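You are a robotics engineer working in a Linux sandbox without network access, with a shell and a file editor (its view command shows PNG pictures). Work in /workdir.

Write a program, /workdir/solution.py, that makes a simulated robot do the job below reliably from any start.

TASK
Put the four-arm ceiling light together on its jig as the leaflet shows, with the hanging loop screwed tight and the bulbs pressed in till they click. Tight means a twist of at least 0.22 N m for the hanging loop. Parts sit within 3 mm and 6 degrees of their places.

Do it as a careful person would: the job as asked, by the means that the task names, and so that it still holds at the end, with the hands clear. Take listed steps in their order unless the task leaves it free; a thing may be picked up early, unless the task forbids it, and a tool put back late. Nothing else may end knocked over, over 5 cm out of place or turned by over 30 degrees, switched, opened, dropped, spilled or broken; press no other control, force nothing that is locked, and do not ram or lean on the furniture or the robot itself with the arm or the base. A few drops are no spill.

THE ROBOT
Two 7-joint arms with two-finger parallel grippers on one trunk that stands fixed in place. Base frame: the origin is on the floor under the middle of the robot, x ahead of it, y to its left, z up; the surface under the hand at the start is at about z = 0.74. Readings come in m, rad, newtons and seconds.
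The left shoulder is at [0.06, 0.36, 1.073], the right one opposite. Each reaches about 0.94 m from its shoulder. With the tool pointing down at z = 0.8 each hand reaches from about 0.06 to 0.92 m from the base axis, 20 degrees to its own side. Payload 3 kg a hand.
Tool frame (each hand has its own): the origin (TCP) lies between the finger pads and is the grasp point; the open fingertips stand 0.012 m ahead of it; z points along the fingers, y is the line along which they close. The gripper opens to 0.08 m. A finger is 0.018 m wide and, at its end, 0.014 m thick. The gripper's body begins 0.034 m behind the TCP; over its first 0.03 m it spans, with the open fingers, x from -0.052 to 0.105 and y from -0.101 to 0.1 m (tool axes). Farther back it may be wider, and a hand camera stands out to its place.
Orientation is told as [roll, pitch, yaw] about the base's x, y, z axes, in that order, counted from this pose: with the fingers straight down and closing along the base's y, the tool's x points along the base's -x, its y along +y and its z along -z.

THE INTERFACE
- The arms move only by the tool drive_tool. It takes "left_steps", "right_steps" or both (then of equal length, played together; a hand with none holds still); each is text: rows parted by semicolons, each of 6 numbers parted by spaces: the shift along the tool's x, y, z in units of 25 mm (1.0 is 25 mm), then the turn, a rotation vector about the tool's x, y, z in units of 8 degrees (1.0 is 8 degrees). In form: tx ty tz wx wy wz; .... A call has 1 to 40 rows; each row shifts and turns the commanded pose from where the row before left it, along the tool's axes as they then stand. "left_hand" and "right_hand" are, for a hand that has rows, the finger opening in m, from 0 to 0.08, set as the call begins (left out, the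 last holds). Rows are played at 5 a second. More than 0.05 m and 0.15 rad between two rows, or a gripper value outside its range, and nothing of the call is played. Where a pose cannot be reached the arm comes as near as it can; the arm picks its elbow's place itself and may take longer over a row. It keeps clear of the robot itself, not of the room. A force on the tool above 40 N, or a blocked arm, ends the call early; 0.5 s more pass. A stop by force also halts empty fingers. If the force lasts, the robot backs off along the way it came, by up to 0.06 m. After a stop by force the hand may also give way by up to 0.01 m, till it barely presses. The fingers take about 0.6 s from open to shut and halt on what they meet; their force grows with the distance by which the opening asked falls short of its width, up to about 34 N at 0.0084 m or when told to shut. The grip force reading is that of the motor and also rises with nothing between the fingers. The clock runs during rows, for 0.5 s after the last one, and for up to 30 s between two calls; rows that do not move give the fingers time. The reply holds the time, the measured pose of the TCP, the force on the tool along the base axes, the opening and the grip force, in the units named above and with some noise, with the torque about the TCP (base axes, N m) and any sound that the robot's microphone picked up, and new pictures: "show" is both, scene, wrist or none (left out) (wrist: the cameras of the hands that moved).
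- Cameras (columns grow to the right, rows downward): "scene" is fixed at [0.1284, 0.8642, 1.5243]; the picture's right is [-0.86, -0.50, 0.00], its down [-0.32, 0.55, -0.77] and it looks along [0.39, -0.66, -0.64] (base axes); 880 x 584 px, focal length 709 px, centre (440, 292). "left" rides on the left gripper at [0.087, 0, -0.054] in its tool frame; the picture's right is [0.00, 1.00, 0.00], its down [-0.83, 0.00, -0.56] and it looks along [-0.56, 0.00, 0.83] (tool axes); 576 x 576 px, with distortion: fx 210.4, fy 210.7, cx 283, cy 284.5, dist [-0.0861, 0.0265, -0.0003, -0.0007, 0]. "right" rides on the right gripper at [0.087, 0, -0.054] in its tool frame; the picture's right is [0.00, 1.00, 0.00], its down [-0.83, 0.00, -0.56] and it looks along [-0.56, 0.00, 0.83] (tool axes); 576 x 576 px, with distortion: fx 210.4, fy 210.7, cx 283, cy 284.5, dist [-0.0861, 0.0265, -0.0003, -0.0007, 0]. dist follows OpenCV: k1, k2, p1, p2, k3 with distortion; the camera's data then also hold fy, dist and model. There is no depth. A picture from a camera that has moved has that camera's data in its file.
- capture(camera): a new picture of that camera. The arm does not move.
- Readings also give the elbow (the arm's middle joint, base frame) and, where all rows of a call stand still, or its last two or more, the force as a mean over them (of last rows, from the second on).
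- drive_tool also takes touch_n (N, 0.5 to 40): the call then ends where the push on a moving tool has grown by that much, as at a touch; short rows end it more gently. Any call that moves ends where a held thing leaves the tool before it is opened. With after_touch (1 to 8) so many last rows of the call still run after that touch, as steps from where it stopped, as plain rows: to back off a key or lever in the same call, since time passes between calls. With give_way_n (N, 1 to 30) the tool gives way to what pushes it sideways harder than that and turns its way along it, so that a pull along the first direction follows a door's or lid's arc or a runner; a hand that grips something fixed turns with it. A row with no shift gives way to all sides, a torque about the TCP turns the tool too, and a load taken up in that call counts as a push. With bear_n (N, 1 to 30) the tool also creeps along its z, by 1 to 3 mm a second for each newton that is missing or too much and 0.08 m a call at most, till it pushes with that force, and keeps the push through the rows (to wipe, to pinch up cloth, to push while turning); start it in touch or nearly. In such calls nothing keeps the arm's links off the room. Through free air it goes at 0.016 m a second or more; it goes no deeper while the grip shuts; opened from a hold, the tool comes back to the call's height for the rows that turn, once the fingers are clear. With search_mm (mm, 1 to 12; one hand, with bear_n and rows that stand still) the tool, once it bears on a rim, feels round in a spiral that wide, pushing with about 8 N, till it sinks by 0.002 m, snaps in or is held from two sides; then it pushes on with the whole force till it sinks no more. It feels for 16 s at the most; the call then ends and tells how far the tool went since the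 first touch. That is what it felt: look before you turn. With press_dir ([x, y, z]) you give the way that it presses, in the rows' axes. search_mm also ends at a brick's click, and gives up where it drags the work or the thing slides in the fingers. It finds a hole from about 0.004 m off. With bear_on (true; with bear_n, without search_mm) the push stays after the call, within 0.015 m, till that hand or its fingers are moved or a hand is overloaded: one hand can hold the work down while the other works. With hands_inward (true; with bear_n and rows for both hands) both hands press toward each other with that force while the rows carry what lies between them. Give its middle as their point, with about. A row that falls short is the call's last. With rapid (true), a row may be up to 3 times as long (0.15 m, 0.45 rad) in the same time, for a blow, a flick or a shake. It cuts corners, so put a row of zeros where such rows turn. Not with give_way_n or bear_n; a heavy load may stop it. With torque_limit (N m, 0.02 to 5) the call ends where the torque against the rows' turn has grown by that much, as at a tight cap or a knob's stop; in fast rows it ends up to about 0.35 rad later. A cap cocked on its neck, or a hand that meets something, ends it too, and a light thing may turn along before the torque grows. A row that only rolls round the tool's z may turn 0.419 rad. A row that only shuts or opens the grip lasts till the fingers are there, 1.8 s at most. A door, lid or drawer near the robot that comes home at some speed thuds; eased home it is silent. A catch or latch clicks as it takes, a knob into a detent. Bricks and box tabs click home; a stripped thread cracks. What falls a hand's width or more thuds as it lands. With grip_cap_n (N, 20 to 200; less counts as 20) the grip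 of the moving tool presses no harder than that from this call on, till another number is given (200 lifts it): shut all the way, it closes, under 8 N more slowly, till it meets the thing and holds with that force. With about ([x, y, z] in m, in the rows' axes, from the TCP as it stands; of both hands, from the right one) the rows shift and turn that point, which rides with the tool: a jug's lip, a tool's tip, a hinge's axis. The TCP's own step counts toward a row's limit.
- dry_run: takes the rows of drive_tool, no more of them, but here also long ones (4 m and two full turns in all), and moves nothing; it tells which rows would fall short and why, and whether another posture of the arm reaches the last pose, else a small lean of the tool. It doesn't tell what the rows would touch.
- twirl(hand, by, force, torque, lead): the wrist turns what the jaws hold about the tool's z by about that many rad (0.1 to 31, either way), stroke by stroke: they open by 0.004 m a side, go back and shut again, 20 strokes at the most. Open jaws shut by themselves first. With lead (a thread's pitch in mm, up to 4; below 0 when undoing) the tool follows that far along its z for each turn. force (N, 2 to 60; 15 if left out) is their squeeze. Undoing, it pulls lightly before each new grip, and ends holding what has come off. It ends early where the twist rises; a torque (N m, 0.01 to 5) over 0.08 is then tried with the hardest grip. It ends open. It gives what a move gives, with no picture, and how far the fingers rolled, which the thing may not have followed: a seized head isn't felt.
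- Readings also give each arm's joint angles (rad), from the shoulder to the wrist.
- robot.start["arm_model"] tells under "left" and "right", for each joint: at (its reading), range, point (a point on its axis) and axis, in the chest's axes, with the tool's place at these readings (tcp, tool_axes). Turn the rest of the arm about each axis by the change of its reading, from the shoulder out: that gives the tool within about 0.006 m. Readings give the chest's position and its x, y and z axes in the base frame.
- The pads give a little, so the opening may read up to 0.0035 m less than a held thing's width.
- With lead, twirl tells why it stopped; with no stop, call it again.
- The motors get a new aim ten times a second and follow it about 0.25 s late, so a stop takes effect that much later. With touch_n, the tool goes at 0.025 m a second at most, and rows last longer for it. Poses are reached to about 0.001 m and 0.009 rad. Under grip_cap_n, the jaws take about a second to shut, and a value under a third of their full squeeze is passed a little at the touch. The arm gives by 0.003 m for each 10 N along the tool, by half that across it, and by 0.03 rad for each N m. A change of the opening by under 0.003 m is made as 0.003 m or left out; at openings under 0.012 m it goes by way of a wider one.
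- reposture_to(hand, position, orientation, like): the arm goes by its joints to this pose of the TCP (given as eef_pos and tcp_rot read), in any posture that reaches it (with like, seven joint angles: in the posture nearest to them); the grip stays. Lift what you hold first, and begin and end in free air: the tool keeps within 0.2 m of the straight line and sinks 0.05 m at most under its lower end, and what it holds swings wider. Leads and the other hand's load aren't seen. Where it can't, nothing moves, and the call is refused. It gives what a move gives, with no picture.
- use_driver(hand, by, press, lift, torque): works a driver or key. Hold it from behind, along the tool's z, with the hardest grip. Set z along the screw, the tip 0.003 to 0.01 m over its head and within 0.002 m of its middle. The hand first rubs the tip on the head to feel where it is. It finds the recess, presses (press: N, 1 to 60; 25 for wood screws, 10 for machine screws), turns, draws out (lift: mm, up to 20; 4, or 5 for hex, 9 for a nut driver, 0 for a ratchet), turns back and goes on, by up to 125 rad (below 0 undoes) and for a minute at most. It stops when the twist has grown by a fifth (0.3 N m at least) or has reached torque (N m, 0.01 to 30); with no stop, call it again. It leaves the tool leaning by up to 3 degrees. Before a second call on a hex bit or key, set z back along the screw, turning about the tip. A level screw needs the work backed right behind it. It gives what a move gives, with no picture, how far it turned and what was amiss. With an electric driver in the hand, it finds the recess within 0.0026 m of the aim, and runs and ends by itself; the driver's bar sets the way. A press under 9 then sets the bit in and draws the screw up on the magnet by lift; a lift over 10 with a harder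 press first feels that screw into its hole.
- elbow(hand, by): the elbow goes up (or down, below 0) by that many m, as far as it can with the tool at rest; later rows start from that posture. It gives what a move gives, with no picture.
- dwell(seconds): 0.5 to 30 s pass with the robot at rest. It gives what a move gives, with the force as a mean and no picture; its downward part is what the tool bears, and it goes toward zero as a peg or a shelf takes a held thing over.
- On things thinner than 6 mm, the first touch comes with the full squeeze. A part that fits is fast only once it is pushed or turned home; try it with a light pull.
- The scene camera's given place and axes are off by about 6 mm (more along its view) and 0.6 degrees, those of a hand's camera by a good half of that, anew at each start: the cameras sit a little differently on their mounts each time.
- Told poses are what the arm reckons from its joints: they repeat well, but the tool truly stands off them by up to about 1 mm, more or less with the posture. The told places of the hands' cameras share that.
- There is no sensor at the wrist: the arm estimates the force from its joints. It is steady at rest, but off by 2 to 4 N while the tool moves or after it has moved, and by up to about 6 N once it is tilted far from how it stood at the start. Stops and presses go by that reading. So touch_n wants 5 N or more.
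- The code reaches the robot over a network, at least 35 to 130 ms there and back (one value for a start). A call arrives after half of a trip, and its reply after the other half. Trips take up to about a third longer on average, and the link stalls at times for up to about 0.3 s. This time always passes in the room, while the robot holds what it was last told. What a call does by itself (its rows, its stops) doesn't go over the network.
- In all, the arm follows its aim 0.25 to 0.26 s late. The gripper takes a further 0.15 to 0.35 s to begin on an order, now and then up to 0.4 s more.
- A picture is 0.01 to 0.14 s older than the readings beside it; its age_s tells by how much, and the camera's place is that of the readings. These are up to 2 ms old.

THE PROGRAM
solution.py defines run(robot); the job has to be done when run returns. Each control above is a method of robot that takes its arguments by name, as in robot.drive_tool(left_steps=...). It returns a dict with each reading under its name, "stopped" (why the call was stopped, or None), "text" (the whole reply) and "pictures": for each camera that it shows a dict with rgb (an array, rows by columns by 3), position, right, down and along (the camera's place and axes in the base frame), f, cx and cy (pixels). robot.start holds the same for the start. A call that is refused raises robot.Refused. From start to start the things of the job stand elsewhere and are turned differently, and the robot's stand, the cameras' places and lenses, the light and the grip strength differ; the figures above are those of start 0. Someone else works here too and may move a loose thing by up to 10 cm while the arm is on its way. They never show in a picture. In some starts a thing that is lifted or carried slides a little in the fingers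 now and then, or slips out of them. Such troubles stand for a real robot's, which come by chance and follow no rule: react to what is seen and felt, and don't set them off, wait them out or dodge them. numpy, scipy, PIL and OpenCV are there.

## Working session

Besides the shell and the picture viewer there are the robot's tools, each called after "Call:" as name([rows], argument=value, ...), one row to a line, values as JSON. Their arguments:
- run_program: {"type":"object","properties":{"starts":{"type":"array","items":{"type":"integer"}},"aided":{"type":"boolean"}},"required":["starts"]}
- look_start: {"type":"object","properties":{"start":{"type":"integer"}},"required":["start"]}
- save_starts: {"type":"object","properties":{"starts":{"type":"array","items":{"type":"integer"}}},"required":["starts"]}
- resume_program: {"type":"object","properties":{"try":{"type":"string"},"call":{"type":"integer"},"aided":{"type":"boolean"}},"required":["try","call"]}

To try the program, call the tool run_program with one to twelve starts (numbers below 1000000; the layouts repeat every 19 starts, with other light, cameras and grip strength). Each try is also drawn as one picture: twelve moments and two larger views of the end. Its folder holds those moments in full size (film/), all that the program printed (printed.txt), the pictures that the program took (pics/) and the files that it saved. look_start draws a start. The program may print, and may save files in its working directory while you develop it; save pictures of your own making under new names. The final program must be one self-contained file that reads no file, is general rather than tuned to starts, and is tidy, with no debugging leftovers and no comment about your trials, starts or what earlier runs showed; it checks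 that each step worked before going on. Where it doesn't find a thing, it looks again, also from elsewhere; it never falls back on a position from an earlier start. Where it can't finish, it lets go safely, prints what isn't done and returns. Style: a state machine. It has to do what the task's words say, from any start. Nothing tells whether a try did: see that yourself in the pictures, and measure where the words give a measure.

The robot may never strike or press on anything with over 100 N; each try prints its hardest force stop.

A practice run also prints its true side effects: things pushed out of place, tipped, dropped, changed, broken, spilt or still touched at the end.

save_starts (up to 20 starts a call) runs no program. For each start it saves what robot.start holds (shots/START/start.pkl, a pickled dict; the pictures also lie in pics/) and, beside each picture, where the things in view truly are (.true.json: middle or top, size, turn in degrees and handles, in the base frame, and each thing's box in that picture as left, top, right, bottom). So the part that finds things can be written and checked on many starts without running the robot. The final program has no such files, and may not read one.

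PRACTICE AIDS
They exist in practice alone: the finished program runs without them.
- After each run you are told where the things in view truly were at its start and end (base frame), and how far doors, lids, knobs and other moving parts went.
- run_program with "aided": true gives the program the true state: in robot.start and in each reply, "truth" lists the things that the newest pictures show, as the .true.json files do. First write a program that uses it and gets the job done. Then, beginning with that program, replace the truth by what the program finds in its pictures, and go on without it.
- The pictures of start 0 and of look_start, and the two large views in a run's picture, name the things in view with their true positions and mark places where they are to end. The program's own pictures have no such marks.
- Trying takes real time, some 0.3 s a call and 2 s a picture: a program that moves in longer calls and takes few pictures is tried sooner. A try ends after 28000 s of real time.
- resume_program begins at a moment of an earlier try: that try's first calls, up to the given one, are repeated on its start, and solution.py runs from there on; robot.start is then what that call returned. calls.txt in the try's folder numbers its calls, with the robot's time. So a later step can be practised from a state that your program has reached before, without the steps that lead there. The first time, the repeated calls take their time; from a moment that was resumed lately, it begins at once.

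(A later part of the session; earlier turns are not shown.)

```bash
cd /workdir && cat src/i_plan.py
```

```text
# ---------------------------------------------------------------- planning

class Grip:
    """A way to hold a part, in millimetres and degrees.

    along, out, aside: where the tool stands: along the part's axis, along its x, and along the line of closing.
    skew: by how much the fingers are turned from closing square across a lying part.
    tips: how far they stay over the bench at least.
    flat: whether they must close square to the plane of a standing part.
    fits: whether the part can be put on the light like this, or only be moved."""

    def __init__(self, along, width, pitch, gap, cost, fits, out=0, aside=0, skew=0, tips=2, flat=False):
        self.point, self.width, self.aside, self.tips = np.array([out, 0, along]) * MM, width * MM, aside * MM, tips * MM
        self.pitch, self.skew, self.cost, self.fits, self.flat = pitch * DEG, skew * DEG, cost, fits, flat
        self.opening = min(self.width + 2 * gap * MM, 0.08)

    def tool(self, place, yaw):
        rotation = tool_rotation(yaw, self.pitch)
        if stands(place):
            rotation = turn(turn_onto(Z, place[:3, 2])) @ rotation
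        point = apply(place, self.point) + rotation[:, 1] * self.aside
        lowest = BENCH + self.tips - (finger_sections(self.opening)[:, 0] @ rotation[2]).min()
        return pose(np.r_[point[:2], max(point[2], lowest)], rotation)

    def tools(self, place):
        if stands(place) and not self.flat:
            return [self.tool(place, yaw) for yaw in YAWS]
        yaw = heading(place[:3, 0 if stands(place) else 2]) + self.skew
        return [self.tool(place, yaw), self.tool(place, yaw + math.pi)]

    def trouble(self, tool, thing, terrain):
        """What a pose costs over its crowding.  The fingertips must reach under the middle of a lying part."""
        under = np.inf if stands(thing.place) else apply(thing.place, self.point)[2] - BENCH - self.tips
        return 0.0 if under > 3.5 * MM else 8.0 if under > 2 * MM else np.inf

    def follow(self, tool, before, place):
        """The pose of the tool that was planned for one place of the part, for a place near it."""
        axis = 0 if stands(before) else 2
        return self.tool(place, yaw_of(tool) + heading(place[:3, axis]) - heading(before[:3, axis]))

    def backed_off(self, tool, by):
        """A pose on the way by which the hand comes."""
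        return shifted(tool, Z * by)


class Pinch(Grip):
    """The last resort for a part in any attitude: the hand comes along its own axis, from any side."""

    def __init__(self, shape, along, width, out=0, spins=range(0, 360, 15), lay=np.eye(3)):
        super().__init__(along, width, 0, 6, 7, False, out, tips=1)
        self.shape = shape
        self.rotations = lay @ np.array([tool_rotation(spin * DEG, pitch) for spin in spins for pitch in YAWS])

    def tools(self, place):
        rotations = place[:3, :3] @ self.rotations
        rotations = rotations[(rotations[:, 2, 2] < -0.5) & (np.abs(rotations[:, 2, 1]) < 0.6)]
        point = apply(place, self.point)
        tips = (rotations[:, 2] @ finger_sections(self.opening).reshape(-1, 3).T).min(1)
        raised = np.maximum(BENCH + self.tips - tips - point[2], 0)[:, None]
        on_pads = (np.abs(raised * rotations[:, 2]) < [11 * MM, 3 * MM, 11 * MM]).all(1)
        tools = [pose(origin, rotation) for origin, rotation in zip(point + Z * raised[on_pads], rotations[on_pads])]
        return np.reshape([tool for tool in tools if self.passes(inverse(tool) @ place)], (-1, 4, 4))

    def passes(self, hold):
        """Whether the open hand slides over the part without touching it."""
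        x, y, z = apply(hold, self.shape.points).T
        fingers = (np.abs(x) < 13 * MM) & (np.abs(y) > self.opening / 2 - MM) & (z < 15 * MM)
        return not np.any(fingers | (z < np.where(np.abs(x) < 29 * MM, -31 * MM, -41 * MM)))

    def trouble(self, tool, thing, terrain):
        way = np.array([self.backed_off(tool, HOVER * share) for share in (0.25, 0.5, 1)])
        return crowding(way, terrain, finger_points(self.opening)).max()

    def follow(self, tool, before, place):
        return place @ inverse(before) @ tool

    def backed_off(self, tool, by):
        return tool @ pose(-Z * by)


class Drag(Grip):
    """No grip at all: the shut fingertips press on top of a low part to drag it."""

    def __init__(self):
        super().__init__(0, 0, 0, 0, 5, False)

    def tools(self, points):
        """Poses in which the tips rest on the top of a part, or on either end of its ridge."""
        ridge = points[points[:, 2] > points[:, 2].max() - 4 * MM]
        top = ridge[ridge[:, 2] > ridge[:, 2].max() - MM].mean(0)
        along = (ridge - top) @ np.linalg.svd(ridge - ridge.mean(0), full_matrices=False)[2][0]
        ends = [max(ridge[side > side.max() - 5 * MM], key=lambda point: point[2]) for side in (along, -along)]
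        tips, tools = finger_sections(0)[:, 0].reshape(-1, 3), []
        for yaw, pitch, roll in itertools.product(YAWS, (*LEANS, 55, 62), (0, -22, 22)):
            rotation = tool_rotation(yaw, pitch * DEG) @ turn(X * roll * DEG)
            corners = tips @ rotation.T
            lowest = corners[corners[:, 2] < corners[:, 2].min() + MM].mean(0)
            tools += [(pose(point - lowest, rotation), 1.5 * (point is not top) + 2 * (roll != 0)) for point in (top, *ends)]
        return map(np.array, zip(*tools))

    def follow(self, tool, before, place):
        return shifted(tool, (place - before)[:3, 3])


HOVER = 0.07    # the distance from which a part is measured before it is taken
LEANS = (0, -20, 20, -35, 35, 45)
SLIGHT = (0, -12, 12)
YAWS = np.arange(24) * 15 * DEG


def grips(along, width, cost=0.0, pitches=LEANS, fitting=(), **how):
    """Grips at several pitches, with wide and narrow gaps between the open fingers and the part."""
    upright = fitting[0] if fitting else 0
    return [Grip(along, width, pitch, gap, cost + extra + 0.4 * ((pitch - upright * (pitch in fitting)) / 35) ** 2,
                 pitch in fitting, **how)
            for pitch in pitches for gap, extra in ((7, 0), (3.5, 0.8), (2, 2.5))]


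def mirrored(along, width, cost, pitches=LEANS, aside=0, skew=0, square=0, tips=2):
    return [grip for sign in (-1, 1)
            for grip in grips(along, width, cost, pitches, aside=sign * aside, skew=square + sign * skew, tips=tips)]


def propped(along, width):
    """Grips for a part that lies over a leg of the jig, or on the rack."""
    return grips(along, width, 3, tips=10) + grips(along, width, 4, tips=17)


STANDING_GRIPS = {
    ARM: (grips(66, 16.9, fitting=LEANS)
          + [grip for out in (-45, -75) for grip in grips(19, 9, 3, out=out, flat=True)]),      # by the bar
    COLUMN: grips(79, 24, fitting=LEANS),
    LOOP: grips(40, 6, fitting=LEANS, flat=True),
    DISH: (grips(17, 57.4, fitting=LEANS)
           + grips(0, 57.4, 1.5, tips=10)                   # over a leg of the jig
           + mirrored(0, 4.5, 3, SLIGHT, aside=26.5, tips=10)),     # by the wall
    TUBE: grips(34, 23.5, fitting=LEANS) + grips(47, 23.5, 1.5, (0, -20, 20)),
    BULB: grips(31, 24.8)}
LYING_GRIPS = {
    ARM: (grips(62, 16.9, fitting=(45,)) + mirrored(62, 24, 2, skew=25)
          + [grip for out in (-35, -55, -75) for grip in grips(18.7, 11, 2, out=out, skew=90, tips=1)]),
    COLUMN: grips(42, 33.6, 0, (*LEANS, 55), (55, 45)) + grips(80, 24, 1.5, (45,), (45,)),
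    DISH: grips(10, 57.4, fitting=(45,)),
    TUBE: grips(30, 23.5, fitting=(45,)) + grips(20.6, 41.2, 1.5, skew=90) + propped(30, 23.5),
    LOOP: (grips(10.5, 20.9, 0, (45,), (45,)) + grips(8, 20.9, 0, LEANS[:-1]) + mirrored(6, 25, 1.5, skew=25)
           + grips(3, 20.9, 1) + grips(-2, 20.9, 2) + mirrored(0, 25, 2.5, skew=25)     # by the foot of its nut
           + propped(4, 20.9) + mirrored(4, 25, 4, skew=25, tips=10)
           + grips(31.7, 32.2, 2, SLIGHT, tips=1) + mirrored(31.7, 32.2, 2, SLIGHT, skew=35, tips=1)    # by the ring
           + grips(24, 47.8, 3, skew=90, tips=1)),          # end to end
    BULB: (grips(29, 24.8, fitting=(45, 35)) + mirrored(28, 31, 1.5, skew=25) + propped(27, 24.8)
           + grips(3, 9.4, 2)                               # by the cap
           + grips(29.2, 58.5, 2.5, skew=90) + mirrored(29.2, 58.5, 4, skew=10, square=90)
           + mirrored(29.2, 73, 5, aside=7, square=90) + mirrored(29.2, 73, 5, aside=7, skew=10, square=90)
           + mirrored(29.2, 73, 5, aside=7, skew=-10, square=90))}


PINCHES = [Pinch(ARM, 66, 16.9), Pinch(ARM, 45, 16.9),
           *[Pinch(ARM, 18.7, 11, out, range(0, 360, 90), turn(Y * math.pi / 2)) for out in (-30, -50, -70)],
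           Pinch(COLUMN, 79, 24), Pinch(COLUMN, 42, 33.6), Pinch(COLUMN, 1.5, 76),
           Pinch(LOOP, 7, 20.9), Pinch(LOOP, 31.7, 32.2, spins=range(0, 360, 90)),
           Pinch(DISH, 6, 57.4), Pinch(DISH, 13, 57.4),
           *[Pinch(TUBE, along, 23.5) for along in (8, 20, 33)], Pinch(BULB, 28, 24.8), Pinch(BULB, 7, 9.4)]


def stands(place):
    return place[2, 2] > 0.7


def flipped(place):
    return place[2, 2] < -0.7


def grips_for(shape, place):
    usual = {} if flipped(place) else STANDING_GRIPS if stands(place) else LYING_GRIPS
    return usual.get(shape, []) + [pinch for pinch in PINCHES if pinch.shape is shape]


class Move:
    """A plan to take a thing with a hand and to put it at a goal: on a seat of the light, or aside.

    With a taker, the thing is handed over on the way, and that hand puts it at the goal."""

    def __init__(self, cost=np.inf, thing=None, hand=None, grip=None, tool=None, goal=None, seat=None, taker=None):
        self.cost, self.thing, self.hand, self.grip, self.tool = cost, thing, hand, grip, tool
        self.goal, self.seat, self.taker = goal, seat, taker
        self.missed = None      # the seat, if the thing would not go onto it

    @property
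    def hold(self):
        """The pose of the thing in the tool frame."""
        return inverse(self.tool) @ self.thing.place


def cheapest(moves):
    return min([Move(), *moves], key=lambda move: move.cost)


def takes(hands, thing, terrain, fitting=False, enough=0.0):
    """The ways in which the hands can take a thing, the best first.

    Grips that cost more in themselves than one already found, by over enough, are left out."""
    choice, moves = [grip for grip in grips_for(thing.shape, thing.place) if grip.fits or not fitting], []
    covered = 15 * terrain.overhangs(thing)
    for tier in sorted({int(grip.cost) for grip in choice}):
        if cheapest(moves).cost + enough < tier + covered:
            break
        batch = [(grip, np.array(grip.tools(thing.place))) for grip in choice if int(grip.cost) == tier]
        used = [grip for grip, tools in batch for _ in tools]
        costs = np.concatenate([grip.cost + crowding(tools, terrain, finger_points(grip.opening)) for grip, tools in batch])
        tools = np.vstack([tools for _, tools in batch])
        for k in np.flatnonzero(costs < np.inf):
            costs[k] += used[k].trouble(tools[k], thing, terrain)
        for hand in hands:
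            totals = strain(hand, tools, terrain, costs + covered + 0.25 * hand.parked)
            moves += [Move(cost, thing, hand, grip, tool) for cost, grip, tool in zip(totals, used, tools) if cost < np.inf]
    return sorted(moves, key=lambda move: move.cost)


def distinct(moves, count):
    """The first moves that differ in their hand or in how the thing sits in it, apart from a round thing's turn."""
    chosen = []
    for move in moves:
        axes = slice(0 if move.thing.shape is ARM else 2, 3)
        if len(chosen) < count and all(other.hand is not move.hand or np.abs(other.hold - move.hold)[:3, axes].max() > 0.1
                                       for other in chosen):
            chosen.append(move)
    return chosen


def best_seating(hand, shape, holds, seats, terrain):
    """Of all holds (with their costs), seats and turns on them the least awkward: its cost, hold, goal and seat."""
    spins = [pose(rotation=turn(Z * yaw)) for yaw in ([0] if shape is ARM else YAWS)]
    ways = [(k, seat.place @ spin, seat) for k in range(len(holds)) for seat in seats for spin in spins]
    tools = np.array([goal @ inverse(holds[k][1]) for k, goal, _ in ways])
    costs = crowding(tools, terrain, seats=np.array([goal[:3, 3] for _, goal, _ in ways]))
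    costs = strain(hand, tools, terrain, costs + [holds[k][0] for k, _, _ in ways])
    return costs.min(), *ways[costs.argmin()]


def plan_fitting(hands, thing, seats, terrain):
    """The best move that takes a thing straight to one of the seats."""
    best, options = Move(), takes(hands, thing, terrain, True, 2)
    if thing.shape is ARM:
        for move in options:
            move.cost += 2.5 * (move.hold[0, 0] > 0.55)     # its bar would be hidden behind the fingers
    options = distinct(sorted(options, key=lambda move: move.cost), 80 if thing.shape is ARM else 8)
    for hand in hands:
        own = [move for move in options if move.hand is hand and move.cost < best.cost]
        if own:
            cost, k, goal, seat = best_seating(hand, thing.shape, [(m.cost, m.hold) for m in own], seats, terrain)
            best = cheapest([best, Move(cost, thing, hand, own[k].grip, own[k].tool, goal, seat)])
    return best


def open_spots(terrain, bare, radius, middle):
    """Spots of the bare bench with room for a thing of this radius, the roomiest and nearest first."""
    room = cv2.distanceTransform(np.uint8(np.pad(bare & (terrain.top == 0), 1)), cv2.DIST_L2, 5)[1:-1, 1:-1] * CELL
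    spots = MAP_LOW + np.argwhere(np.ones_like(room[::10, ::10])) * 10 * CELL
    room = room[::10, ::10].ravel() - radius
    worth = np.where(room > 0.025, np.minimum(room, 0.07) - 0.06 * np.linalg.norm(spots - middle[:2], axis=1), -np.inf)
    chosen = []
    while len(chosen) < 16 and worth.max() > -np.inf:
        chosen.append(spots[worth.argmax()])
        worth[np.linalg.norm(spots - chosen[-1], axis=1) < 0.085] = -np.inf
    return chosen


def equal_holds(take):
    """The hold of a take; for a pinched round part those turns of it in which the fingers close along its x."""
    if not isinstance(take.grip, Pinch) or take.thing.shape not in ROUND:
        return [take.hold]
    return [take.hold @ pose(rotation=turn(Z * (heading(take.hold[1]) + half))) for half in (0, math.pi)]


def plan_aside(hands, thing, seats, terrain, later_terrain, bare):
    """The best move that sets a thing down where it can be taken later and fitted to one of the seats."""
    options, best = distinct(takes(hands, thing, terrain, enough=2), 16), Move()
    spots = open_spots(later_terrain, bare, thing.shape.radius, thing.middle) if options else []
    for rest in [rest for rest in RESTS if rest.shape is thing.shape and rest.slack <= 1 and spots]:
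        places = np.array([rest.at(spot, yaw) for spot in spots for yaw in YAWS[::2]])
        if stands(thing.place) and not stands(places[0]):
            continue
        later = cost_from(hands, thing.shape, places, seats, later_terrain) + thing.set_aside * (rest is thing.rest)
        later += np.linalg.norm(places[:, :2, 3] - thing.middle[:2], axis=1)
        for take, hold in [(take, hold) for take in options for hold in equal_holds(take)]:
            tools, fingers = places @ inverse(hold), finger_points(take.grip.opening)
            if take.cost + later.min() + 0.3 < best.cost and apply(tools[0], fingers)[:, 2].min() > BENCH - 0.012:
                costs = strain(take.hand, tools, terrain, take.cost + later + crowding(tools, terrain, fingers))
                goal = tools[costs.argmin()] @ take.hold
                best = cheapest([best, Move(costs.min(), thing, take.hand, take.grip, take.tool, goal)])
    return best


def free_slides(points, terrain, lengths):
    """The level shifts by which a part with these points can slide without meeting anything."""
    floor = Terrain(terrain.clutter, terrain.things, max(points[:, 2].max() + 4 * MM, BENCH + 0.04))
    slides = [level(yaw) * length for length in lengths for yaw in YAWS]
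    return [slide for slide in slides
            if floor.room(points + np.linspace(unit(slide) * 6 * MM, slide, 8)[:, None] + Z * 3 * MM).min() >= 0]


def way_out(hand, thing, terrain):
    """The shortest level shift that brings a part in the fingers from under the sill or the light; zero if it is free."""
    points = apply(thing.place, thing.shape.points)
    under_sill = points[:, 0].max() + 0.015 - SILL
    if under_sill <= 0 and terrain.overhangs(thing):
        for slide in free_slides(points, terrain, (0.015, 0.03, 0.045, 0.06)):
            tools = np.array([shifted(hand.aim, slide * share + Z * 4 * MM) for share in (0.5, 1)])
            room = strain(hand, tools, terrain, crowding(tools, terrain, finger_points(round(hand.width, 3))))
            if room.max() < np.inf and terrain.room(points[None] + slide + Z * 4 * MM)[0] > 0:
                return slide
    return -X * max(under_sill, 0)


def plan_dragging(hands, thing, terrain, bare):
    """The best move that drags a low part to where it is easier to take."""
    drag, best, points, fingers = Drag(), Move(), apply(thing.place, thing.shape.points), finger_points(0)
    if points[:, 2].max() > BENCH + 0.036:
        return best
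    tools, costs = drag.tools(points)
    costs += drag.cost + 5 * (1 + tools[:, 2, 2])
    starts = costs + crowding(tools, terrain, fingers)
    starts = np.min([strain(hand, tools, terrain, starts) for hand in hands], 0)
    likely = [k for k in np.argsort(starts)[:60] if starts[k] < np.inf]
    for shift in free_slides(points, terrain, (0.06, 0.03)) if likely else []:
        if not bare.ravel()[cells_of(thing.middle + shift)]:
            continue
        ways = [np.array([shifted(tool, shift * share - Z * 3 * MM) for tool in tools[likely]]) for share in (0, 0.5, 1)]
        rolling = 0 if stands(thing.place) else 5 * abs(np.cross(unit(shift), thing.place[:3, 2])[2])
        totals = np.max([crowding(way, terrain, fingers) for way in ways], 0) + costs[likely] + rolling
        totals = np.array([np.maximum(*[strain(hand, way, terrain, totals) for way in ways[::2]]) for hand in hands])
        if totals.min() < best.cost:
            which, k = np.unravel_index(totals.argmin(), totals.shape)
            moved = Thing(thing.rest, shifted(thing.place, shift))
            cost = totals.min() + cheapest(takes(hands, moved, terrain)).cost
            best = cheapest([best, Move(cost, thing, hands[which], drag, tools[likely[k]], moved.place)])
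    return best


def plan_turning_over(hands, thing, terrain, bare):
    """The best move that takes a dish from behind and lets the other hand set it down the right way up."""
    places = np.array([UPRIGHT[DISH].at(spot, yaw) for yaw in YAWS[::2]
                       for spot in open_spots(terrain, bare, DISH.radius, thing.middle)]).reshape(-1, 4, 4)
    tools, options, best = places @ inverse(HANDED_OVER), takes(hands, thing, terrain), Move()
    for giver, taker in (hands, hands[::-1]):
        take = cheapest(move for move in options if move.hand is giver and move.hold[2, 2] > 0.98)
        if take.thing and len(places):
            costs = strain(taker, tools, terrain, take.cost + crowding(tools, terrain, finger_points(0.072)))
            best = cheapest([best, Move(costs.min(), thing, giver, take.grip, take.tool, places[costs.argmin()], taker=taker)])
    return best


HANDED_OVER = inverse(STANDING_GRIPS[DISH][0].tool(pose(Z * BENCH), 0)) @ pose(Z * BENCH)     # a dish in the taker's hand


def cost_from(hands, shape, places, seats, terrain):
    """What it would cost the better hand to fit a part from each of the places (twelve headings at each spot)."""
    if flipped(places[0]):
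        return np.full(len(places), 8.0)
    choice = sorted(grips_for(shape, places[0]), key=lambda grip: (not grip.fits, grip.cost))
    tools = np.array([choice[0].tool(place, heading(place[:3, 0 if stands(place) else 2])) for place in places])
    room = crowding(tools, terrain, finger_points(choice[0].opening))
    taking = np.array([strain(hand, tools, terrain, room) for hand in hands])
    holds = [(0, inverse(tools[0]) @ places[0])]
    if stands(places[0]):
        taking = np.repeat(taking.reshape(len(hands), -1, 12).min(2), 12, 1)
        holds = [(grip.cost, inverse(tool) @ places[0]) for grip in choice[:3]
                 for tool in grip.tools(places[0])[:None if shape is ARM else 1]]
    seating = np.minimum([best_seating(hand, shape, holds, seats, terrain)[0] for hand in hands], 30)
    return (taking + seating[:, None]).min(0) - 0.9 * max(seating.min() - 4, 0)


def viewpoints(hands, spot, terrain, count):
    """The hand that can best look at a spot from several sides, with its poses."""
    spot = np.r_[spot[:2], max(BENCH, spot[2] - 0.1)]
    tools = np.array([pose(spot + Z * height - back * level(yaw), tool_rotation(yaw))
                      for back, height in ((0.04, 0.16), (0.05, 0.23), (0.17, 0.19), (0.28, 0.24)) for yaw in YAWS])
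    eyes = tools[:, :3, 3] + 0.087 * tools[:, :3, 0]
    near = crowding(tools, terrain, finger_points(0.08)) + 6 * np.linalg.norm(eyes - spot, axis=1)
    choices = []
    for hand in hands:
        costs, chosen, total = strain(hand, tools, terrain, near), [], 0
        for _ in range(count):
            best = costs.argmin()
            chosen, total = chosen + [tools[best]] * int(costs[best] < np.inf), total + min(costs[best], 20)
            costs = costs + 3 * np.exp(-(np.linalg.norm(eyes - eyes[best], axis=1) / 0.12) ** 2)
        order = np.argsort(hand.chain.solve(chosen)[0][:, 6]) if chosen else []
        choices.append((total + 1.5 * hand.parked, hand, [chosen[k] for k in order]))
    return min(choices, key=lambda choice: choice[0])[1:]


def plan_pushing(hands, point, terrain):
    """The hand that can best press straight down on a point with the tip of one shut finger, and its pose."""
    tools = np.array([pose(point + Z * 12 * MM + level(yaw + math.pi / 2) * 7 * MM, tool_rotation(yaw)) for yaw in YAWS])
    costs = np.array([strain(hand, tools, terrain, crowding(tools, terrain) + hand.parked) for hand in hands])
    which, best = np.unravel_index(costs.argmin(), costs.shape)
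    return hands[which], tools[best]


def plan_screwing(hands, ring, terrain):
    """The hand that can best turn the loop in half turns, and the yaw at which its strokes end."""
    tools = np.array([pose(ring, tool_rotation(yaw)) for yaw in YAWS])
    choices = []
    for hand in hands:
        costs = strain(hand, tools, terrain, crowding(tools, terrain))
        for k, yaw in enumerate(YAWS):
            choices.append((np.roll(costs, 3 - k)[:17].max(), hand, yaw))
    return min(choices, key=lambda choice: choice[0])[1:]
```

```bash
cd /workdir && cat src/j_bench.py src/h_space.py
```

```text
# --------------------------------------------------------------- the bench

NAMES = {ARM: "arm", COLUMN: "column", LOOP: "hanging loop", DISH: "dish", TUBE: "candle tube", BULB: "bulb"}
ORDER = list(NAMES)
WANTED = {JIG: 1, RACK: 1, SLEEVE: 1, ARM: 4, COLUMN: 1, LOOP: 1, DISH: 4, TUBE: 4, BULB: 4}
EASY = 3.0      # a move of this cost is made without looking for a better way
SHOWN = 0.33    # the share of its outline by which a thing is seen to be where it was
HARD = 6.0      # over this cost, neighbours are moved to make room
PERCHES = np.array([level(angle) * 8 * MM for angle in QUARTERS])    # where a loop may hang aslant on the rod
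HOOK_OUT = turned_about(np.eye(4), Y * 15 * DEG, Z * 66 * MM)    # an arm whose hook has come down on the hub


class Seat:
    """The place of one part on the light.  It rests on the part of another seat, or on the jig."""

    def __init__(self, jig, shape, offset, under=None):
        self.jig, self.shape, self.offset, self.under = jig, shape, offset, under
        self.part = None
        self.fast = False   # whether its bulb has clicked, or its loop is tight

    @property
    def place(self):
        return self.jig.place @ self.offset

    def turned_like(self, place, other):
        """A place of this seat with the heading of another pose, where the seat leaves that free."""
        return place if self.shape is ARM else pose(place[:3, 3], turn(Z * heading(other[:3, 0])))


class Bench:
    """All that is known of the bench: fixtures, loose parts and the light so far."""

    def __init__(self, jig):
        self.jig, self.things = jig, [jig]
        self.clutter = self.bare = None
        self.hints = []                 # matches for missing parts that want a closer look
        self.open_to_the_end = set()    # parts that the light will not shut in
        arms = [Seat(self.jig, ARM, pose(level(a) * SOCKET_RADIUS + Z * POST_TOP, turn(Z * a))) for a in QUARTERS]
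        column = Seat(self.jig, COLUMN, pose(Z * HUB_TOP))
        self.loop_seat = Seat(self.jig, LOOP, pose(Z * (HUB_TOP + COLUMN_TOP + THREAD)), column)
        self.seats = [*arms, column, self.loop_seat]
        for shape, height in ((DISH, CUP_TOP), (TUBE, DISH_FLOOR), (BULB, BULB_FOOT)):
            self.seats += [Seat(self.jig, shape, arm.offset @ pose(Z * height), arm) for arm in arms]

    def loose(self, *shapes):
        fitted = [seat.part for seat in self.seats]
        return [thing for thing in self.things if thing.shape in (shapes or ORDER) and thing not in fitted]

    def open_seats(self, *shapes):
        return [seat for seat in self.seats if seat.part is None and seat.shape in (shapes or ORDER)]

    def unclicked(self):
        return [seat for seat in self.seats if seat.shape is BULB and seat.part and not seat.fast]

    def askew(self, tolerance):
        """For each arm on which a part stands farther off than that: its bulb, and the shift that would true it up."""
        found = []
        for arm in self.seats[:4]:
            seats = [seat for seat in self.seats if seat.under is arm and seat.part]
            if any(apart(seat.place[:3, 3], seat.part.place[:3, 3]) > tolerance for seat in seats):
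                across = arm.place[:3, 1]
                shorts = [(seat.place - seat.part.place)[:3, 3] @ across for seat in seats]
                found.append((seats[-1].part, across * (min(shorts) + max(shorts)) / 2))
        return found

    def missing(self):
        counts = {shape: count - sum(thing.shape is shape for thing in self.things) for shape, count in WANTED.items()}
        return {shape: count for shape, count in counts.items() if count > 0}

    def missing_parts(self):
        return [shape for shape in self.missing() if shape in ORDER]

    def forget(self, thing):
        self.things.remove(thing)
        for seat in self.seats:
            seat.part = None if seat.part is thing else seat.part

    def support(self, thing, views, ways):
        """Fits a thing to the views, which moves it only if they show it.  None if it is out of their sight."""
        others = around([other for other in self.things if other is not thing], thing.middle)
        in_sight = Outline(thing.shape, thing.place, views, others).levers
        if len(in_sight) < 25:
            return None
        place, support = measure(thing.shape, thing.place, views, ways, others)
        if support > SHOWN:
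            thing.place = place
        return support

    def recheck(self, views, things):
        """Forgets those of the things that are no longer where the views should show them, and returns them."""
        gone = []
        for thing in things:
            near = best_views(views, thing.middle, 3)
            support = self.support(thing, near, thing.rest.ways(thing.place, 2 * MM))
            if support is not None and support < SHOWN:
                gone.append(thing)
        for thing in gone:
            self.forget(thing)
        return gone

    def hook_out(self, thing, views):
        """Whether a part on its seat is an arm that the views show better with its hook on the hub.  If so, it is put there."""
        if thing.shape is not ARM or not self.open_seats(COLUMN):
            return False
        others = around([other for other in self.things if other is not thing], thing.middle)
        starts = [thing.place @ pose(rotation=turn(Z * yaw * DEG)) @ HOOK_OUT for yaw in (-6, 0, 6)]
        fits = [measure(ARM, start, views, TUMBLED[ARM].ways(start, 2.5 * MM, 0.3), others) for start in starts]
        place, support = max(fits, key=lambda fit: fit[1])
        if support < max(Outline(ARM, thing.place, views, others).support(), SHOWN):
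            return False
        thing.rest, thing.place = TUMBLED[ARM], place
        return True

    def sits(self, thing, seat, place, views):
        """Whether the views show a part at its place on a seat.  If so, the seat is taken."""
        ways = shifts(X * 0.6 * MM, Y * 0.6 * MM, Z * 2 * MM) + turns(place[:3, 3], X * DEG, Y * DEG)
        ways += turns(place[:3, 3], Z * (8 if thing.shape is LOOP else 0.5) * DEG) + turns(self.jig.middle, Z * 0.75 * DEG)
        thing.rest, thing.place = UPRIGHT[thing.shape], place
        self.open_to_the_end.discard(thing)
        support = self.support(thing, views, ways) or 0.0
        off = np.linalg.norm((thing.place - place)[:3, 3] / [4.5 * MM, 4.5 * MM, 3 * MM])
        if self.hook_out(thing, views) or support < SHOWN or off > 1:
            return False
        seat.part = thing
        return True

    def update(self, views, low, high):
        """Brings what is known between two corners of the bench up to date.

        A fitted part that is not seen keeps its seat unless it turns up elsewhere."""
        fitted = {seat: seat.part for seat in self.seats if seat.part}
        self.recheck(views, [thing for thing in self.things[1:] if within(thing.middle, low, high)])
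        found, hints = find(views, self.missing(), low, high, self.things)
        self.things += found
        for shape in self.missing_parts():
            perches = apply(self.loop_seat.place, LOOP.middle + PERCHES) if shape is LOOP else []
            while shape in self.missing() and (thing := find_tumbled(views, shape, low, high, self.things, perches)):
                if not thing.sure:
                    hints.append(thing)
                    break
                self.things.append(thing)
        for thing in self.loose():
            if within(thing.middle, low, high):
                self.adopt(thing, views)
        for seat, part in fitted.items():
            if seat.part is None and seat.shape in self.missing():
                seat.part = part
                self.things.append(part)
            if seat.part and self.hook_out(seat.part, best_views(views, seat.part.middle, 3)):
                seat.part = None
        self.hints = sorted(hints + self.hints, key=lambda hint: -hint.score)

    def next_hint(self, searched):
        """Where the likeliest match for a missing part lies that has not been searched yet, or None."""
        spots = [hint.middle for hint in self.hints if hint.shape in self.missing_parts()]
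        return next((spot for spot in spots if all(apart(spot, other) > 0.06 for other in searched)), None)

    def trust_hints(self):
        """Takes the best matches for the missing parts, since no look has given better ones."""
        for hint in self.hints:
            if hint.shape in self.missing_parts() and not any(hint.overlaps(other, 0.3) for other in self.things):
                self.things.append(hint)

    def adopt(self, thing, views):
        """Takes a loose part off the map of clutter, and gives it the seat that it sits on, if any."""
        if self.clutter is not None:
            footprint = np.zeros(self.clutter.shape, np.uint8)
            footprint.reshape(-1)[cells_of(apply(thing.place, thing.shape.points))] = 1
            self.clutter = np.where(cv2.dilate(footprint, disc(6)) > 0, 0, self.clutter)
        for seat in self.open_seats(thing.shape):
            rest, place = thing.rest, thing.place
            if stands(place) and np.linalg.norm((place - seat.place)[:3, 3]) < 0.012:
                if not self.sits(thing, seat, seat.turned_like(seat.place, place), best_views(views, thing.middle, 3)):
                    thing.rest, thing.place = rest, place

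    def terrain(self, *without):
        return Terrain(self.clutter, [thing for thing in self.things if thing not in without])

    def terrain_in_turn(self, thing, *without):
        """The terrain round a part once the light has grown up to its step."""
        steps = ORDER[:ORDER.index(thing.shape) + (WANTED[thing.shape] > 1)]
        grown = self.open_seats(*steps) if steps else []
        return Terrain(self.clutter, [t for t in self.things if t is not thing and t not in without] + grown)

    def aside(self, hands, thing, away_from=None):
        bare = self.bare
        if away_from is not None:
            row, column = np.unravel_index(cells_of(away_from.middle), bare.shape)
            bare = cv2.circle(np.uint8(bare), (int(column), int(row)), round(0.15 / CELL), 0, -1) > 0
        return plan_aside(hands, thing, self.open_seats(thing.shape), self.terrain(thing), self.terrain_in_turn(thing), bare)

    def freeing_move(self, hands, thing, cost):
        """A move that sets aside a neighbour which makes a part hard or impossible to take, or None."""
        near = sorted((other for other in self.loose() if other is not thing and other.set_aside < 2),
                      key=lambda other: np.linalg.norm(other.middle - thing.middle))
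        near = [other for other in near if np.linalg.norm(other.middle - thing.middle) < 0.19]
        for gone in [[other] for other in near] + [near] * (len(near) > 1):
            freed = cheapest(takes(hands, thing, self.terrain(thing, *gone))).cost
            if freed + EASY < cost:
                move = cheapest(self.aside(hands, other, thing) for other in gone)
                if freed + move.cost + 1 < cost:
                    return move
        return None

    def aside_or_freeing(self, hands, thing):
        move = self.aside(hands, thing)
        if move.cost <= HARD:
            return move
        move = cheapest([move, plan_dragging(hands, thing, self.terrain(thing), self.bare)])
        return self.freeing_move(hands, thing, move.cost) or move

    def threatened(self, hands):
        """The parts that the light will shut in, those of its last steps first, each with the cost of taking it then."""
        found = []
        for thing in sorted(self.loose(), key=lambda thing: -ORDER.index(thing.shape)):
            if apart(thing.middle, self.jig.middle) < 0.3 and thing not in self.open_to_the_end:
                gone = self.loose(*ORDER[:ORDER.index(thing.shape)]) if thing.shape is not ARM else []
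                later = cheapest(takes(hands, thing, self.terrain_in_turn(thing, *gone))).cost
                if later > EASY:
                    found.append((thing, later))
                else:
                    self.open_to_the_end.add(thing)
        return found

    def clearing_move(self, hands):
        """A move that takes a part out of the way before the light shuts it in, or None.

        Only the last of them may go straight to its seat, where it could shut in the others."""
        threatened = self.threatened(hands)
        for thing, later in threatened:
            in_turn = thing is threatened[-1][0] and thing.shape is self.open_seats()[0].shape
            move = self.fitting_move(hands, [thing]) if in_turn else self.aside_or_freeing(hands, thing)
            if move.cost < later + 2 * (later > HARD):
                return move
            if later < np.inf:
                self.open_to_the_end.add(thing)
        return None

    def fitting_move(self, hands, parts):
        """The best move that fits one of the parts to the light, or helps to."""
        direct = Move()
        for thing in parts:
            direct = cheapest([direct, plan_fitting(hands, thing, self.open_seats(thing.shape), self.terrain(thing))])
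            if direct.cost < EASY / 2:
                break
        if direct.cost < EASY:
            return direct
        relay = cheapest(self.helping_move(hands, thing) for thing in parts if thing.set_aside < 4)
        return direct if direct.cost < relay.cost + 2 else relay

    def helping_move(self, hands, thing):
        if thing.shape is DISH and flipped(thing.place):
            move = plan_turning_over(hands, thing, self.terrain(thing), self.bare)
            if move.thing:
                return move
        return self.aside_or_freeing(hands, thing)


# -------------------------------------------------------------- free space

CELL = 2 * MM
MAP_LOW, MAP_HIGH = np.array([0.28, -0.92]), np.array([1.12, 0.92])
MARGINS = np.array([0, 2, 4, 6, 10, 16, 24]) * MM
CARD_SLOPE = 2.4    # a leaflet leans back: its rise for each unit behind its foot
SILL = 0.985        # from this far ahead on, the window sill may overhang the bench


def disc(radius):
    return cv2.getStructuringElement(cv2.MORPH_ELLIPSE, (2 * radius + 1,) * 2)


def cells_of(points):
    """Indices into the flattened maps of the bench."""
    rows, columns = np.rint((MAP_HIGH - MAP_LOW) / CELL).astype(int)
    i = np.clip((points[..., 0] - MAP_LOW[0]) / CELL + 0.5, 0, rows - 1).astype(np.int32)
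    return i * columns + np.clip((points[..., 1] - MAP_LOW[1]) / CELL + 0.5, 0, columns - 1).astype(np.int32)


def map_clutter(views, known):
    """Two maps of the bench: the heights of the things of unknown shape, and where the bench is bare."""
    def layers(things, heights):
        depths = [view.free_depth(things) for view in views]
        return agreement(views, depths, MAP_LOW, MAP_HIGH - CELL, heights, 2 * CELL)

    def opened(mask):
        return cv2.morphologyEx(np.uint8(mask), cv2.MORPH_OPEN, np.ones((3, 3))) > 0

    _, in_view = next(layers([], [0.0]))
    ground, _ = next(layers(known, [4 * MM]))
    standing = opened((ground[..., 3] > 65) | (in_view < 0.1))
    bare = ~standing & (cv2.blur(ground[..., BLACK], (5, 5)) < 100)
    across = MAP_LOW[1] + np.arange(bare.shape[1]) * 2 * CELL
    bare &= (across < max(thing.middle[1] for thing in known)) & (across > min(thing.middle[1] for thing in known))
    top = np.zeros(standing.shape, np.float32)
    heights = np.array([4, 14, 24, 34, 46, 60, 80, 100, 120, 140, 165, 190, 220, 250, 280, 300]) * MM
    for (mean, weights), above in zip(layers(known, heights[:-1]), heights[1:]):
        foreign = np.where(weights < 0.1, 255, mean[..., 3])
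        standing = opened(standing & (foreign > 100))
        top[standing & (foreign > 170)] = above
    top = cv2.morphologyEx(top, cv2.MORPH_OPEN, np.ones((3, 3)))
    _, _, boxes, _ = cv2.connectedComponentsWithStats(np.uint8(opened(ground[..., 3] > 120))[:180])
    for column, row, wide, deep, _ in boxes[1:]:
        if wide * 2 * CELL > 0.25 and deep * 2 * CELL > 0.04 and row > 25:
            area = slice(row - 2, None), slice(column, column + wide)
            card = ground[area][..., 3] > 120
            foot = ndimage.grey_opening(np.pad(opened(card).argmax(0), 20, constant_values=len(card)), 21)[20:-20]
            behind = (np.arange(len(card))[:, None] - foot + 0.5) * 2 * CELL
            top[area] = np.clip(behind * CARD_SLOPE, 0, heights[-1])
    top[0] = 0
    top = cv2.dilate(top, np.ones((3, 3)))
    ahead = MAP_LOW[0] + np.arange(len(top)) * 2 * CELL
    top = np.maximum(top, np.float32(np.interp(ahead, [SILL + 0.06, SILL + 0.08], [0.075, 0.3]) * (ahead > SILL))[:, None])
    return [np.kron(coarse, np.ones((2, 2), coarse.dtype)) for coarse in (top, bare)]


def box_points(low, high, step):
    return Block(WOOD, low, high).surface(step * MM).astype(np.float32)


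def ball_points(radius, count):
    height = np.linspace(-1, 1, count)
    angle = np.arange(count) * math.pi * (3 - math.sqrt(5))
    ring = np.sqrt(1 - height ** 2)
    return radius * np.c_[ring * np.cos(angle), ring * np.sin(angle), height]


@functools.lru_cache
def finger_points(opening):
    """Points on the surface of both fingers, in the tool frame."""
    sections = finger_sections(opening)
    weights = [[(1 - a) * (1 - b), (1 - a) * b, a * b, a * (1 - b)]
               for a in np.linspace(0, 1, 6) for b in np.linspace(0, 1, 5)]
    rim = np.array([w for w in weights if min(w) == 0])
    shares = np.linspace(0, 1, 5)[1:, None, None, None, None]
    slices = (sections[:, :-1] * (1 - shares) + sections[:, 1:] * shares).reshape(-1, 4, 3)
    return np.vstack([*(weights @ sections[:, 0]), *(rim @ slices)]).astype(np.float32)


HAND_POINTS = np.vstack([
    box_points((-21, -102, -70), (21, 102, -34), 6),        # the gripper's body
    box_points((-24, -101, -160), (24, 101, -70), 10),
    box_points((-26, -50, -65), (26, 50, -36), 8),
    box_points((-32, -40, -105), (32, 40, -65), 10),
    box_points((-54, -18, -84), (-26, 18, -44), 7),         # its plug
    box_points((32, -8, -98), (76, 8, -70), 7),             # the camera's bracket
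    box_points((76, -15, -85), (114, 15, -48), 7),          # the camera
    *[circle(48 * MM, -depth * MM, 12 * MM)[0].astype(np.float32) for depth in range(104, 200, 12)]])
LINK_POINTS = ball_points(48 * MM, 40).astype(np.float32)
LEEWAY = 0.06       # rad that the joints stay from their limits
SKIRT = 0.17        # how far a load keeps from the middle of the light on its way
OTHER_ARM = np.array([(0.06, 0.36), (0.30, 0.60)])      # its shoulder and its parked hand


class Terrain:
    """A map of heights.  What is clear of it can also be lifted straight up.

    With a ceiling, it leaves out what overhangs the bench above that height."""

    def __init__(self, clutter, things, ceiling=np.inf):
        self.clutter, self.things = clutter, things
        top = np.where(clutter > 0, BENCH + clutter, 0).astype(np.float32)
        for thing in things:
            points = apply(thing.place, thing.shape.points)
            points = points[points[:, 2] < ceiling]
            np.maximum.at(top.reshape(-1), cells_of(points), points[:, 2])
        top = cv2.morphologyEx(top, cv2.MORPH_CLOSE, np.ones((3, 3)))
        self.top = top
        self.grown = [cv2.dilate(top, disc(round(margin / CELL))).ravel() + np.float32(margin) for margin in MARGINS]

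    def room(self, points):
        """The margin that each set of points keeps from everything on the bench; below 0 if none."""
        cells, heights = cells_of(points), points[..., 2]
        room, going = np.full(len(points), -1.0), np.arange(len(points))
        for margin, top in zip(MARGINS, self.grown):
            going = going[(heights[going] > top[cells[going]]).all(1)]
            room[going] = margin
        return room

    def overhangs(self, thing):
        """Whether a thing lies partly under something that it would meet if it were lifted."""
        points = apply(thing.place, thing.shape.points)
        return np.mean(self.top.ravel()[cells_of(points)] > points[:, 2] + 0.03) > 0.02


def carried(tools, points):
    """Points of the tool frame at many poses of the tool."""
    tools = tools.astype(np.float32)
    return points.astype(np.float32) @ tools[:, :3, :3].transpose(0, 2, 1) + tools[:, None, :3, 3]


def tightness(room):
    return np.where(room < 0, np.inf, (6 * MM / (room + 2 * MM)) ** 2)


def crowding(tools, terrain, near=None, seats=None, lean=66 * DEG):
    """How little room the hand has at each pose.

    near: the fingers and their load, in the tool frame.
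    seats: for each pose, the spot on the light round which the parts are made to pass the hand.
    lean: how far the hand may lean from the vertical."""
    cost = np.where(tools[:, 2, 2] <= -math.cos(lean), 0.0, np.inf)
    for which in np.array_split(np.arange(len(tools)), len(tools) // 200 + 1):
        if near is not None:
            cost[which] += tightness(terrain.room(carried(tools[which], near)))
        which = which[cost[which] < np.inf]
        body = carried(tools[which], HAND_POINTS)
        if seats is not None:
            body[np.linalg.norm(body[..., :2] - seats[which, None, :2].astype(np.float32), axis=-1) < 36 * MM, 2] = 9
        cost[which] += np.where(body[..., 2].min(1) > BENCH + 4 * MM, 2 * tightness(terrain.room(body)), np.inf)
    return cost


def links_clear(chain, postures, terrain, berth):
    """Whether the links of an arm keep off the bench and the things on it, and give the other arm a berth."""
    tools, joints, _ = chain.forward(postures)
    flange, wrist, elbow = tools[:, :3, 3] - 0.2 * tools[:, :3, 2], joints[:, 5], joints[:, 3]
    middles = np.stack([flange, *[wrist + (elbow - wrist) * k / 5 for k in range(4)]], 1)
    links = (middles[:, :, None].astype(np.float32) + LINK_POINTS).reshape(len(postures), -1, 3)
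    clear = (terrain.room(links) == MARGINS[-1]) & (links[..., 2].min(1) > BENCH + 0.03)
    for spot in OTHER_ARM * [1, -np.sign(chain.points[0, 1])]:
        clear &= np.linalg.norm(middles[..., :2] - spot, axis=-1).min(1) > berth
    return clear


def strain(hand, tools, terrain, costs):
    """Adds to the costs of poses how near the joints come to their limits, and how often the hand has failed there.

    Rules out those where a link is in the way."""
    going, total = np.flatnonzero(costs < np.inf), np.full(len(tools), np.inf)
    if len(going):
        angles, leeway = hand.chain.solve(tools[going])
        clear = (leeway > LEEWAY) & links_clear(hand.chain, angles, terrain, 0.3)
        total[going[clear]] = costs[going[clear]] + (0.15 / leeway[clear]) ** 2
    for failed in hand.failures:
        total += 3 * (np.abs(tools - failed) < [0.3, 0.3, 0.3, 0.015]).all((1, 2))
    return total


def route(chain, start, end, terrain, near):
    """Poses that lead up from start, across as low as is safe, and down to end; or None."""
    floor = max(min(start[2, 3], end[2, 3]), BENCH + 0.07)
    heights = np.arange(floor, max(floor + 0.01, BENCH + 0.43), 0.035)
    ends = [pose(np.r_[tool[:2, 3], max(height, tool[2, 3])], tool[:3, :3]) for tool in (start, end) for height in heights]
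    angles, leeway = (each.reshape(2, len(heights), -1) for each in chain.solve(ends))
    if leeway[1, 0, 0] < 0:
        return None
    least = np.minimum(leeway[:, 0, 0] - 0.01, LEEWAY)
    best, best_cost = None, np.inf
    for k, height in enumerate(heights):
        tops = [np.flatnonzero(np.cumprod(leeway[side, :k + 1, 0] > least[side]))[-1] for side in (0, 1)]
        first, last = angles[0, tops[0]], angles[1, tops[1]]
        middle = chain.forward((first + last)[None] / 2)[0][0]
        middle[2, 3] = max(middle[2, 3], height)
        for pull in (0, 0.15):
            via, via_leeway = chain.solve([shifted(middle, -pull * level(heading(middle[:3, 3] - chain.points[0])))])
            if via_leeway[0] < max(least.min(), 0):
                continue
            postures = np.vstack([np.linspace(a, b, math.ceil(np.abs(b - a) @ JOINT_STEPS) + 2)
                                  for a, b in ((first, via[0]), (via[0], last))])
            path = chain.forward(postures)[0]
            nearest_limit = max(min(leeway[0, tops[0], 0], via_leeway[0], leeway[1, tops[1], 0]), LEEWAY)
            cost = crowding(path, terrain, near, lean=math.pi).max() + (0.15 / nearest_limit) ** 2
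            cost += 1.5 * (height - floor) + 2 * pull
            over_bench = carried(path, near)[..., 2].min() > BENCH + 0.015
            if cost < best_cost and over_bench and links_clear(chain, postures, terrain, 0.26).all():
                best, best_cost = [ends[tops[0]], *path[1:-1], ends[len(heights) + tops[1]], end], cost
        if best_cost < 1.5 * (height - floor) + 0.45:
            break
    return best


def skirting(hand, path, terrain, near, centre):
    """The same route bent round the near side of the light, where there is room, so that a load cannot fall into it."""
    fine = np.array(stepped(path[:-1], 4 * MM, 0.02))
    points = fine[:, :3, 3]
    x, y = (points - centre)[:, :2].T
    radii, bearings = np.hypot(x, y), np.arctan2(y, -x)[[0, -1]]
    if radii.min() > min(radii[0], radii[-1], SKIRT - 0.03) - 0.01:
        return path
    way, shoulder = 1 if bearings[1] > bearings[0] else -1, hand.chain.points[0]
    for skirt, rise in itertools.product((SKIRT, SKIRT - 0.04), (0, 0.035, 0.07)):
        tangents = bearings + [way, -way] * np.maximum(np.arccos(np.minimum(skirt / radii[[0, -1]], 1)), 0.4)
        arc = [centre + skirt * level(math.pi - bearing) for bearing in np.arange(*tangents, way * 0.2)]
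        corners = np.array([points[0], *arc, points[-1]])[:, :2]
        gone = np.r_[0, np.cumsum(np.linalg.norm(np.diff(corners, axis=0), axis=1))]
        tools = []
        for share in np.linspace(0, 1, max(len(path), math.ceil(gone[-1] / 0.022))):
            k = round(share * (len(fine) - 1))
            spot = np.r_[[np.interp(share * gone[-1], gone, axis) for axis in corners.T], points[k, 2] + rise]
            tools.append(pose(spot, turn(Z * (heading(spot - shoulder) - heading(points[k] - shoulder))) @ fine[k, :3, :3]))
        tools = np.array(tools)
        if strain(hand, tools, terrain, crowding(tools, terrain, near, lean=math.pi))[1:-1].max() < 1.5:
            return [*tools, path[-1]]
    return path


def lowered(hand, path, terrain, near):
    """The same route as low over the bench as is safe, so that a load cannot fall far."""
    drops = np.arange(0, 0.3, 0.012)
    tools = np.array([shifted(tool, -Z * drop) for tool in path[:-1] for drop in drops])
    costs = crowding(tools, terrain, near, lean=math.pi)
    costs[(costs > 0.23) | (carried(tools, near)[..., 2].min(1) < BENCH + 0.025)] = np.inf
    costs = strain(hand, tools, terrain, costs).reshape(-1, len(drops))
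    safe = (costs < np.inf) & (costs < costs[:, :1] + 0.3)
    points = tools[::len(drops), :3, 3]
    heights = ndimage.maximum_filter1d(points[:, 2] - drops[np.cumprod(safe[:, 1:], 1).sum(1)], 3)
    heights = (heights - 0.025 * np.abs(np.subtract.outer(*[np.arange(len(points))] * 2))).max(1)
    return [shifted(tool, Z * min(height - tool[2, 3], 0)) for tool, height in zip(path, heights)] + path[-1:]


JOINT_STEPS = np.array([22, 18, 0, 14, 7, 7, 7])    # poses on a route for each rad of a joint
```

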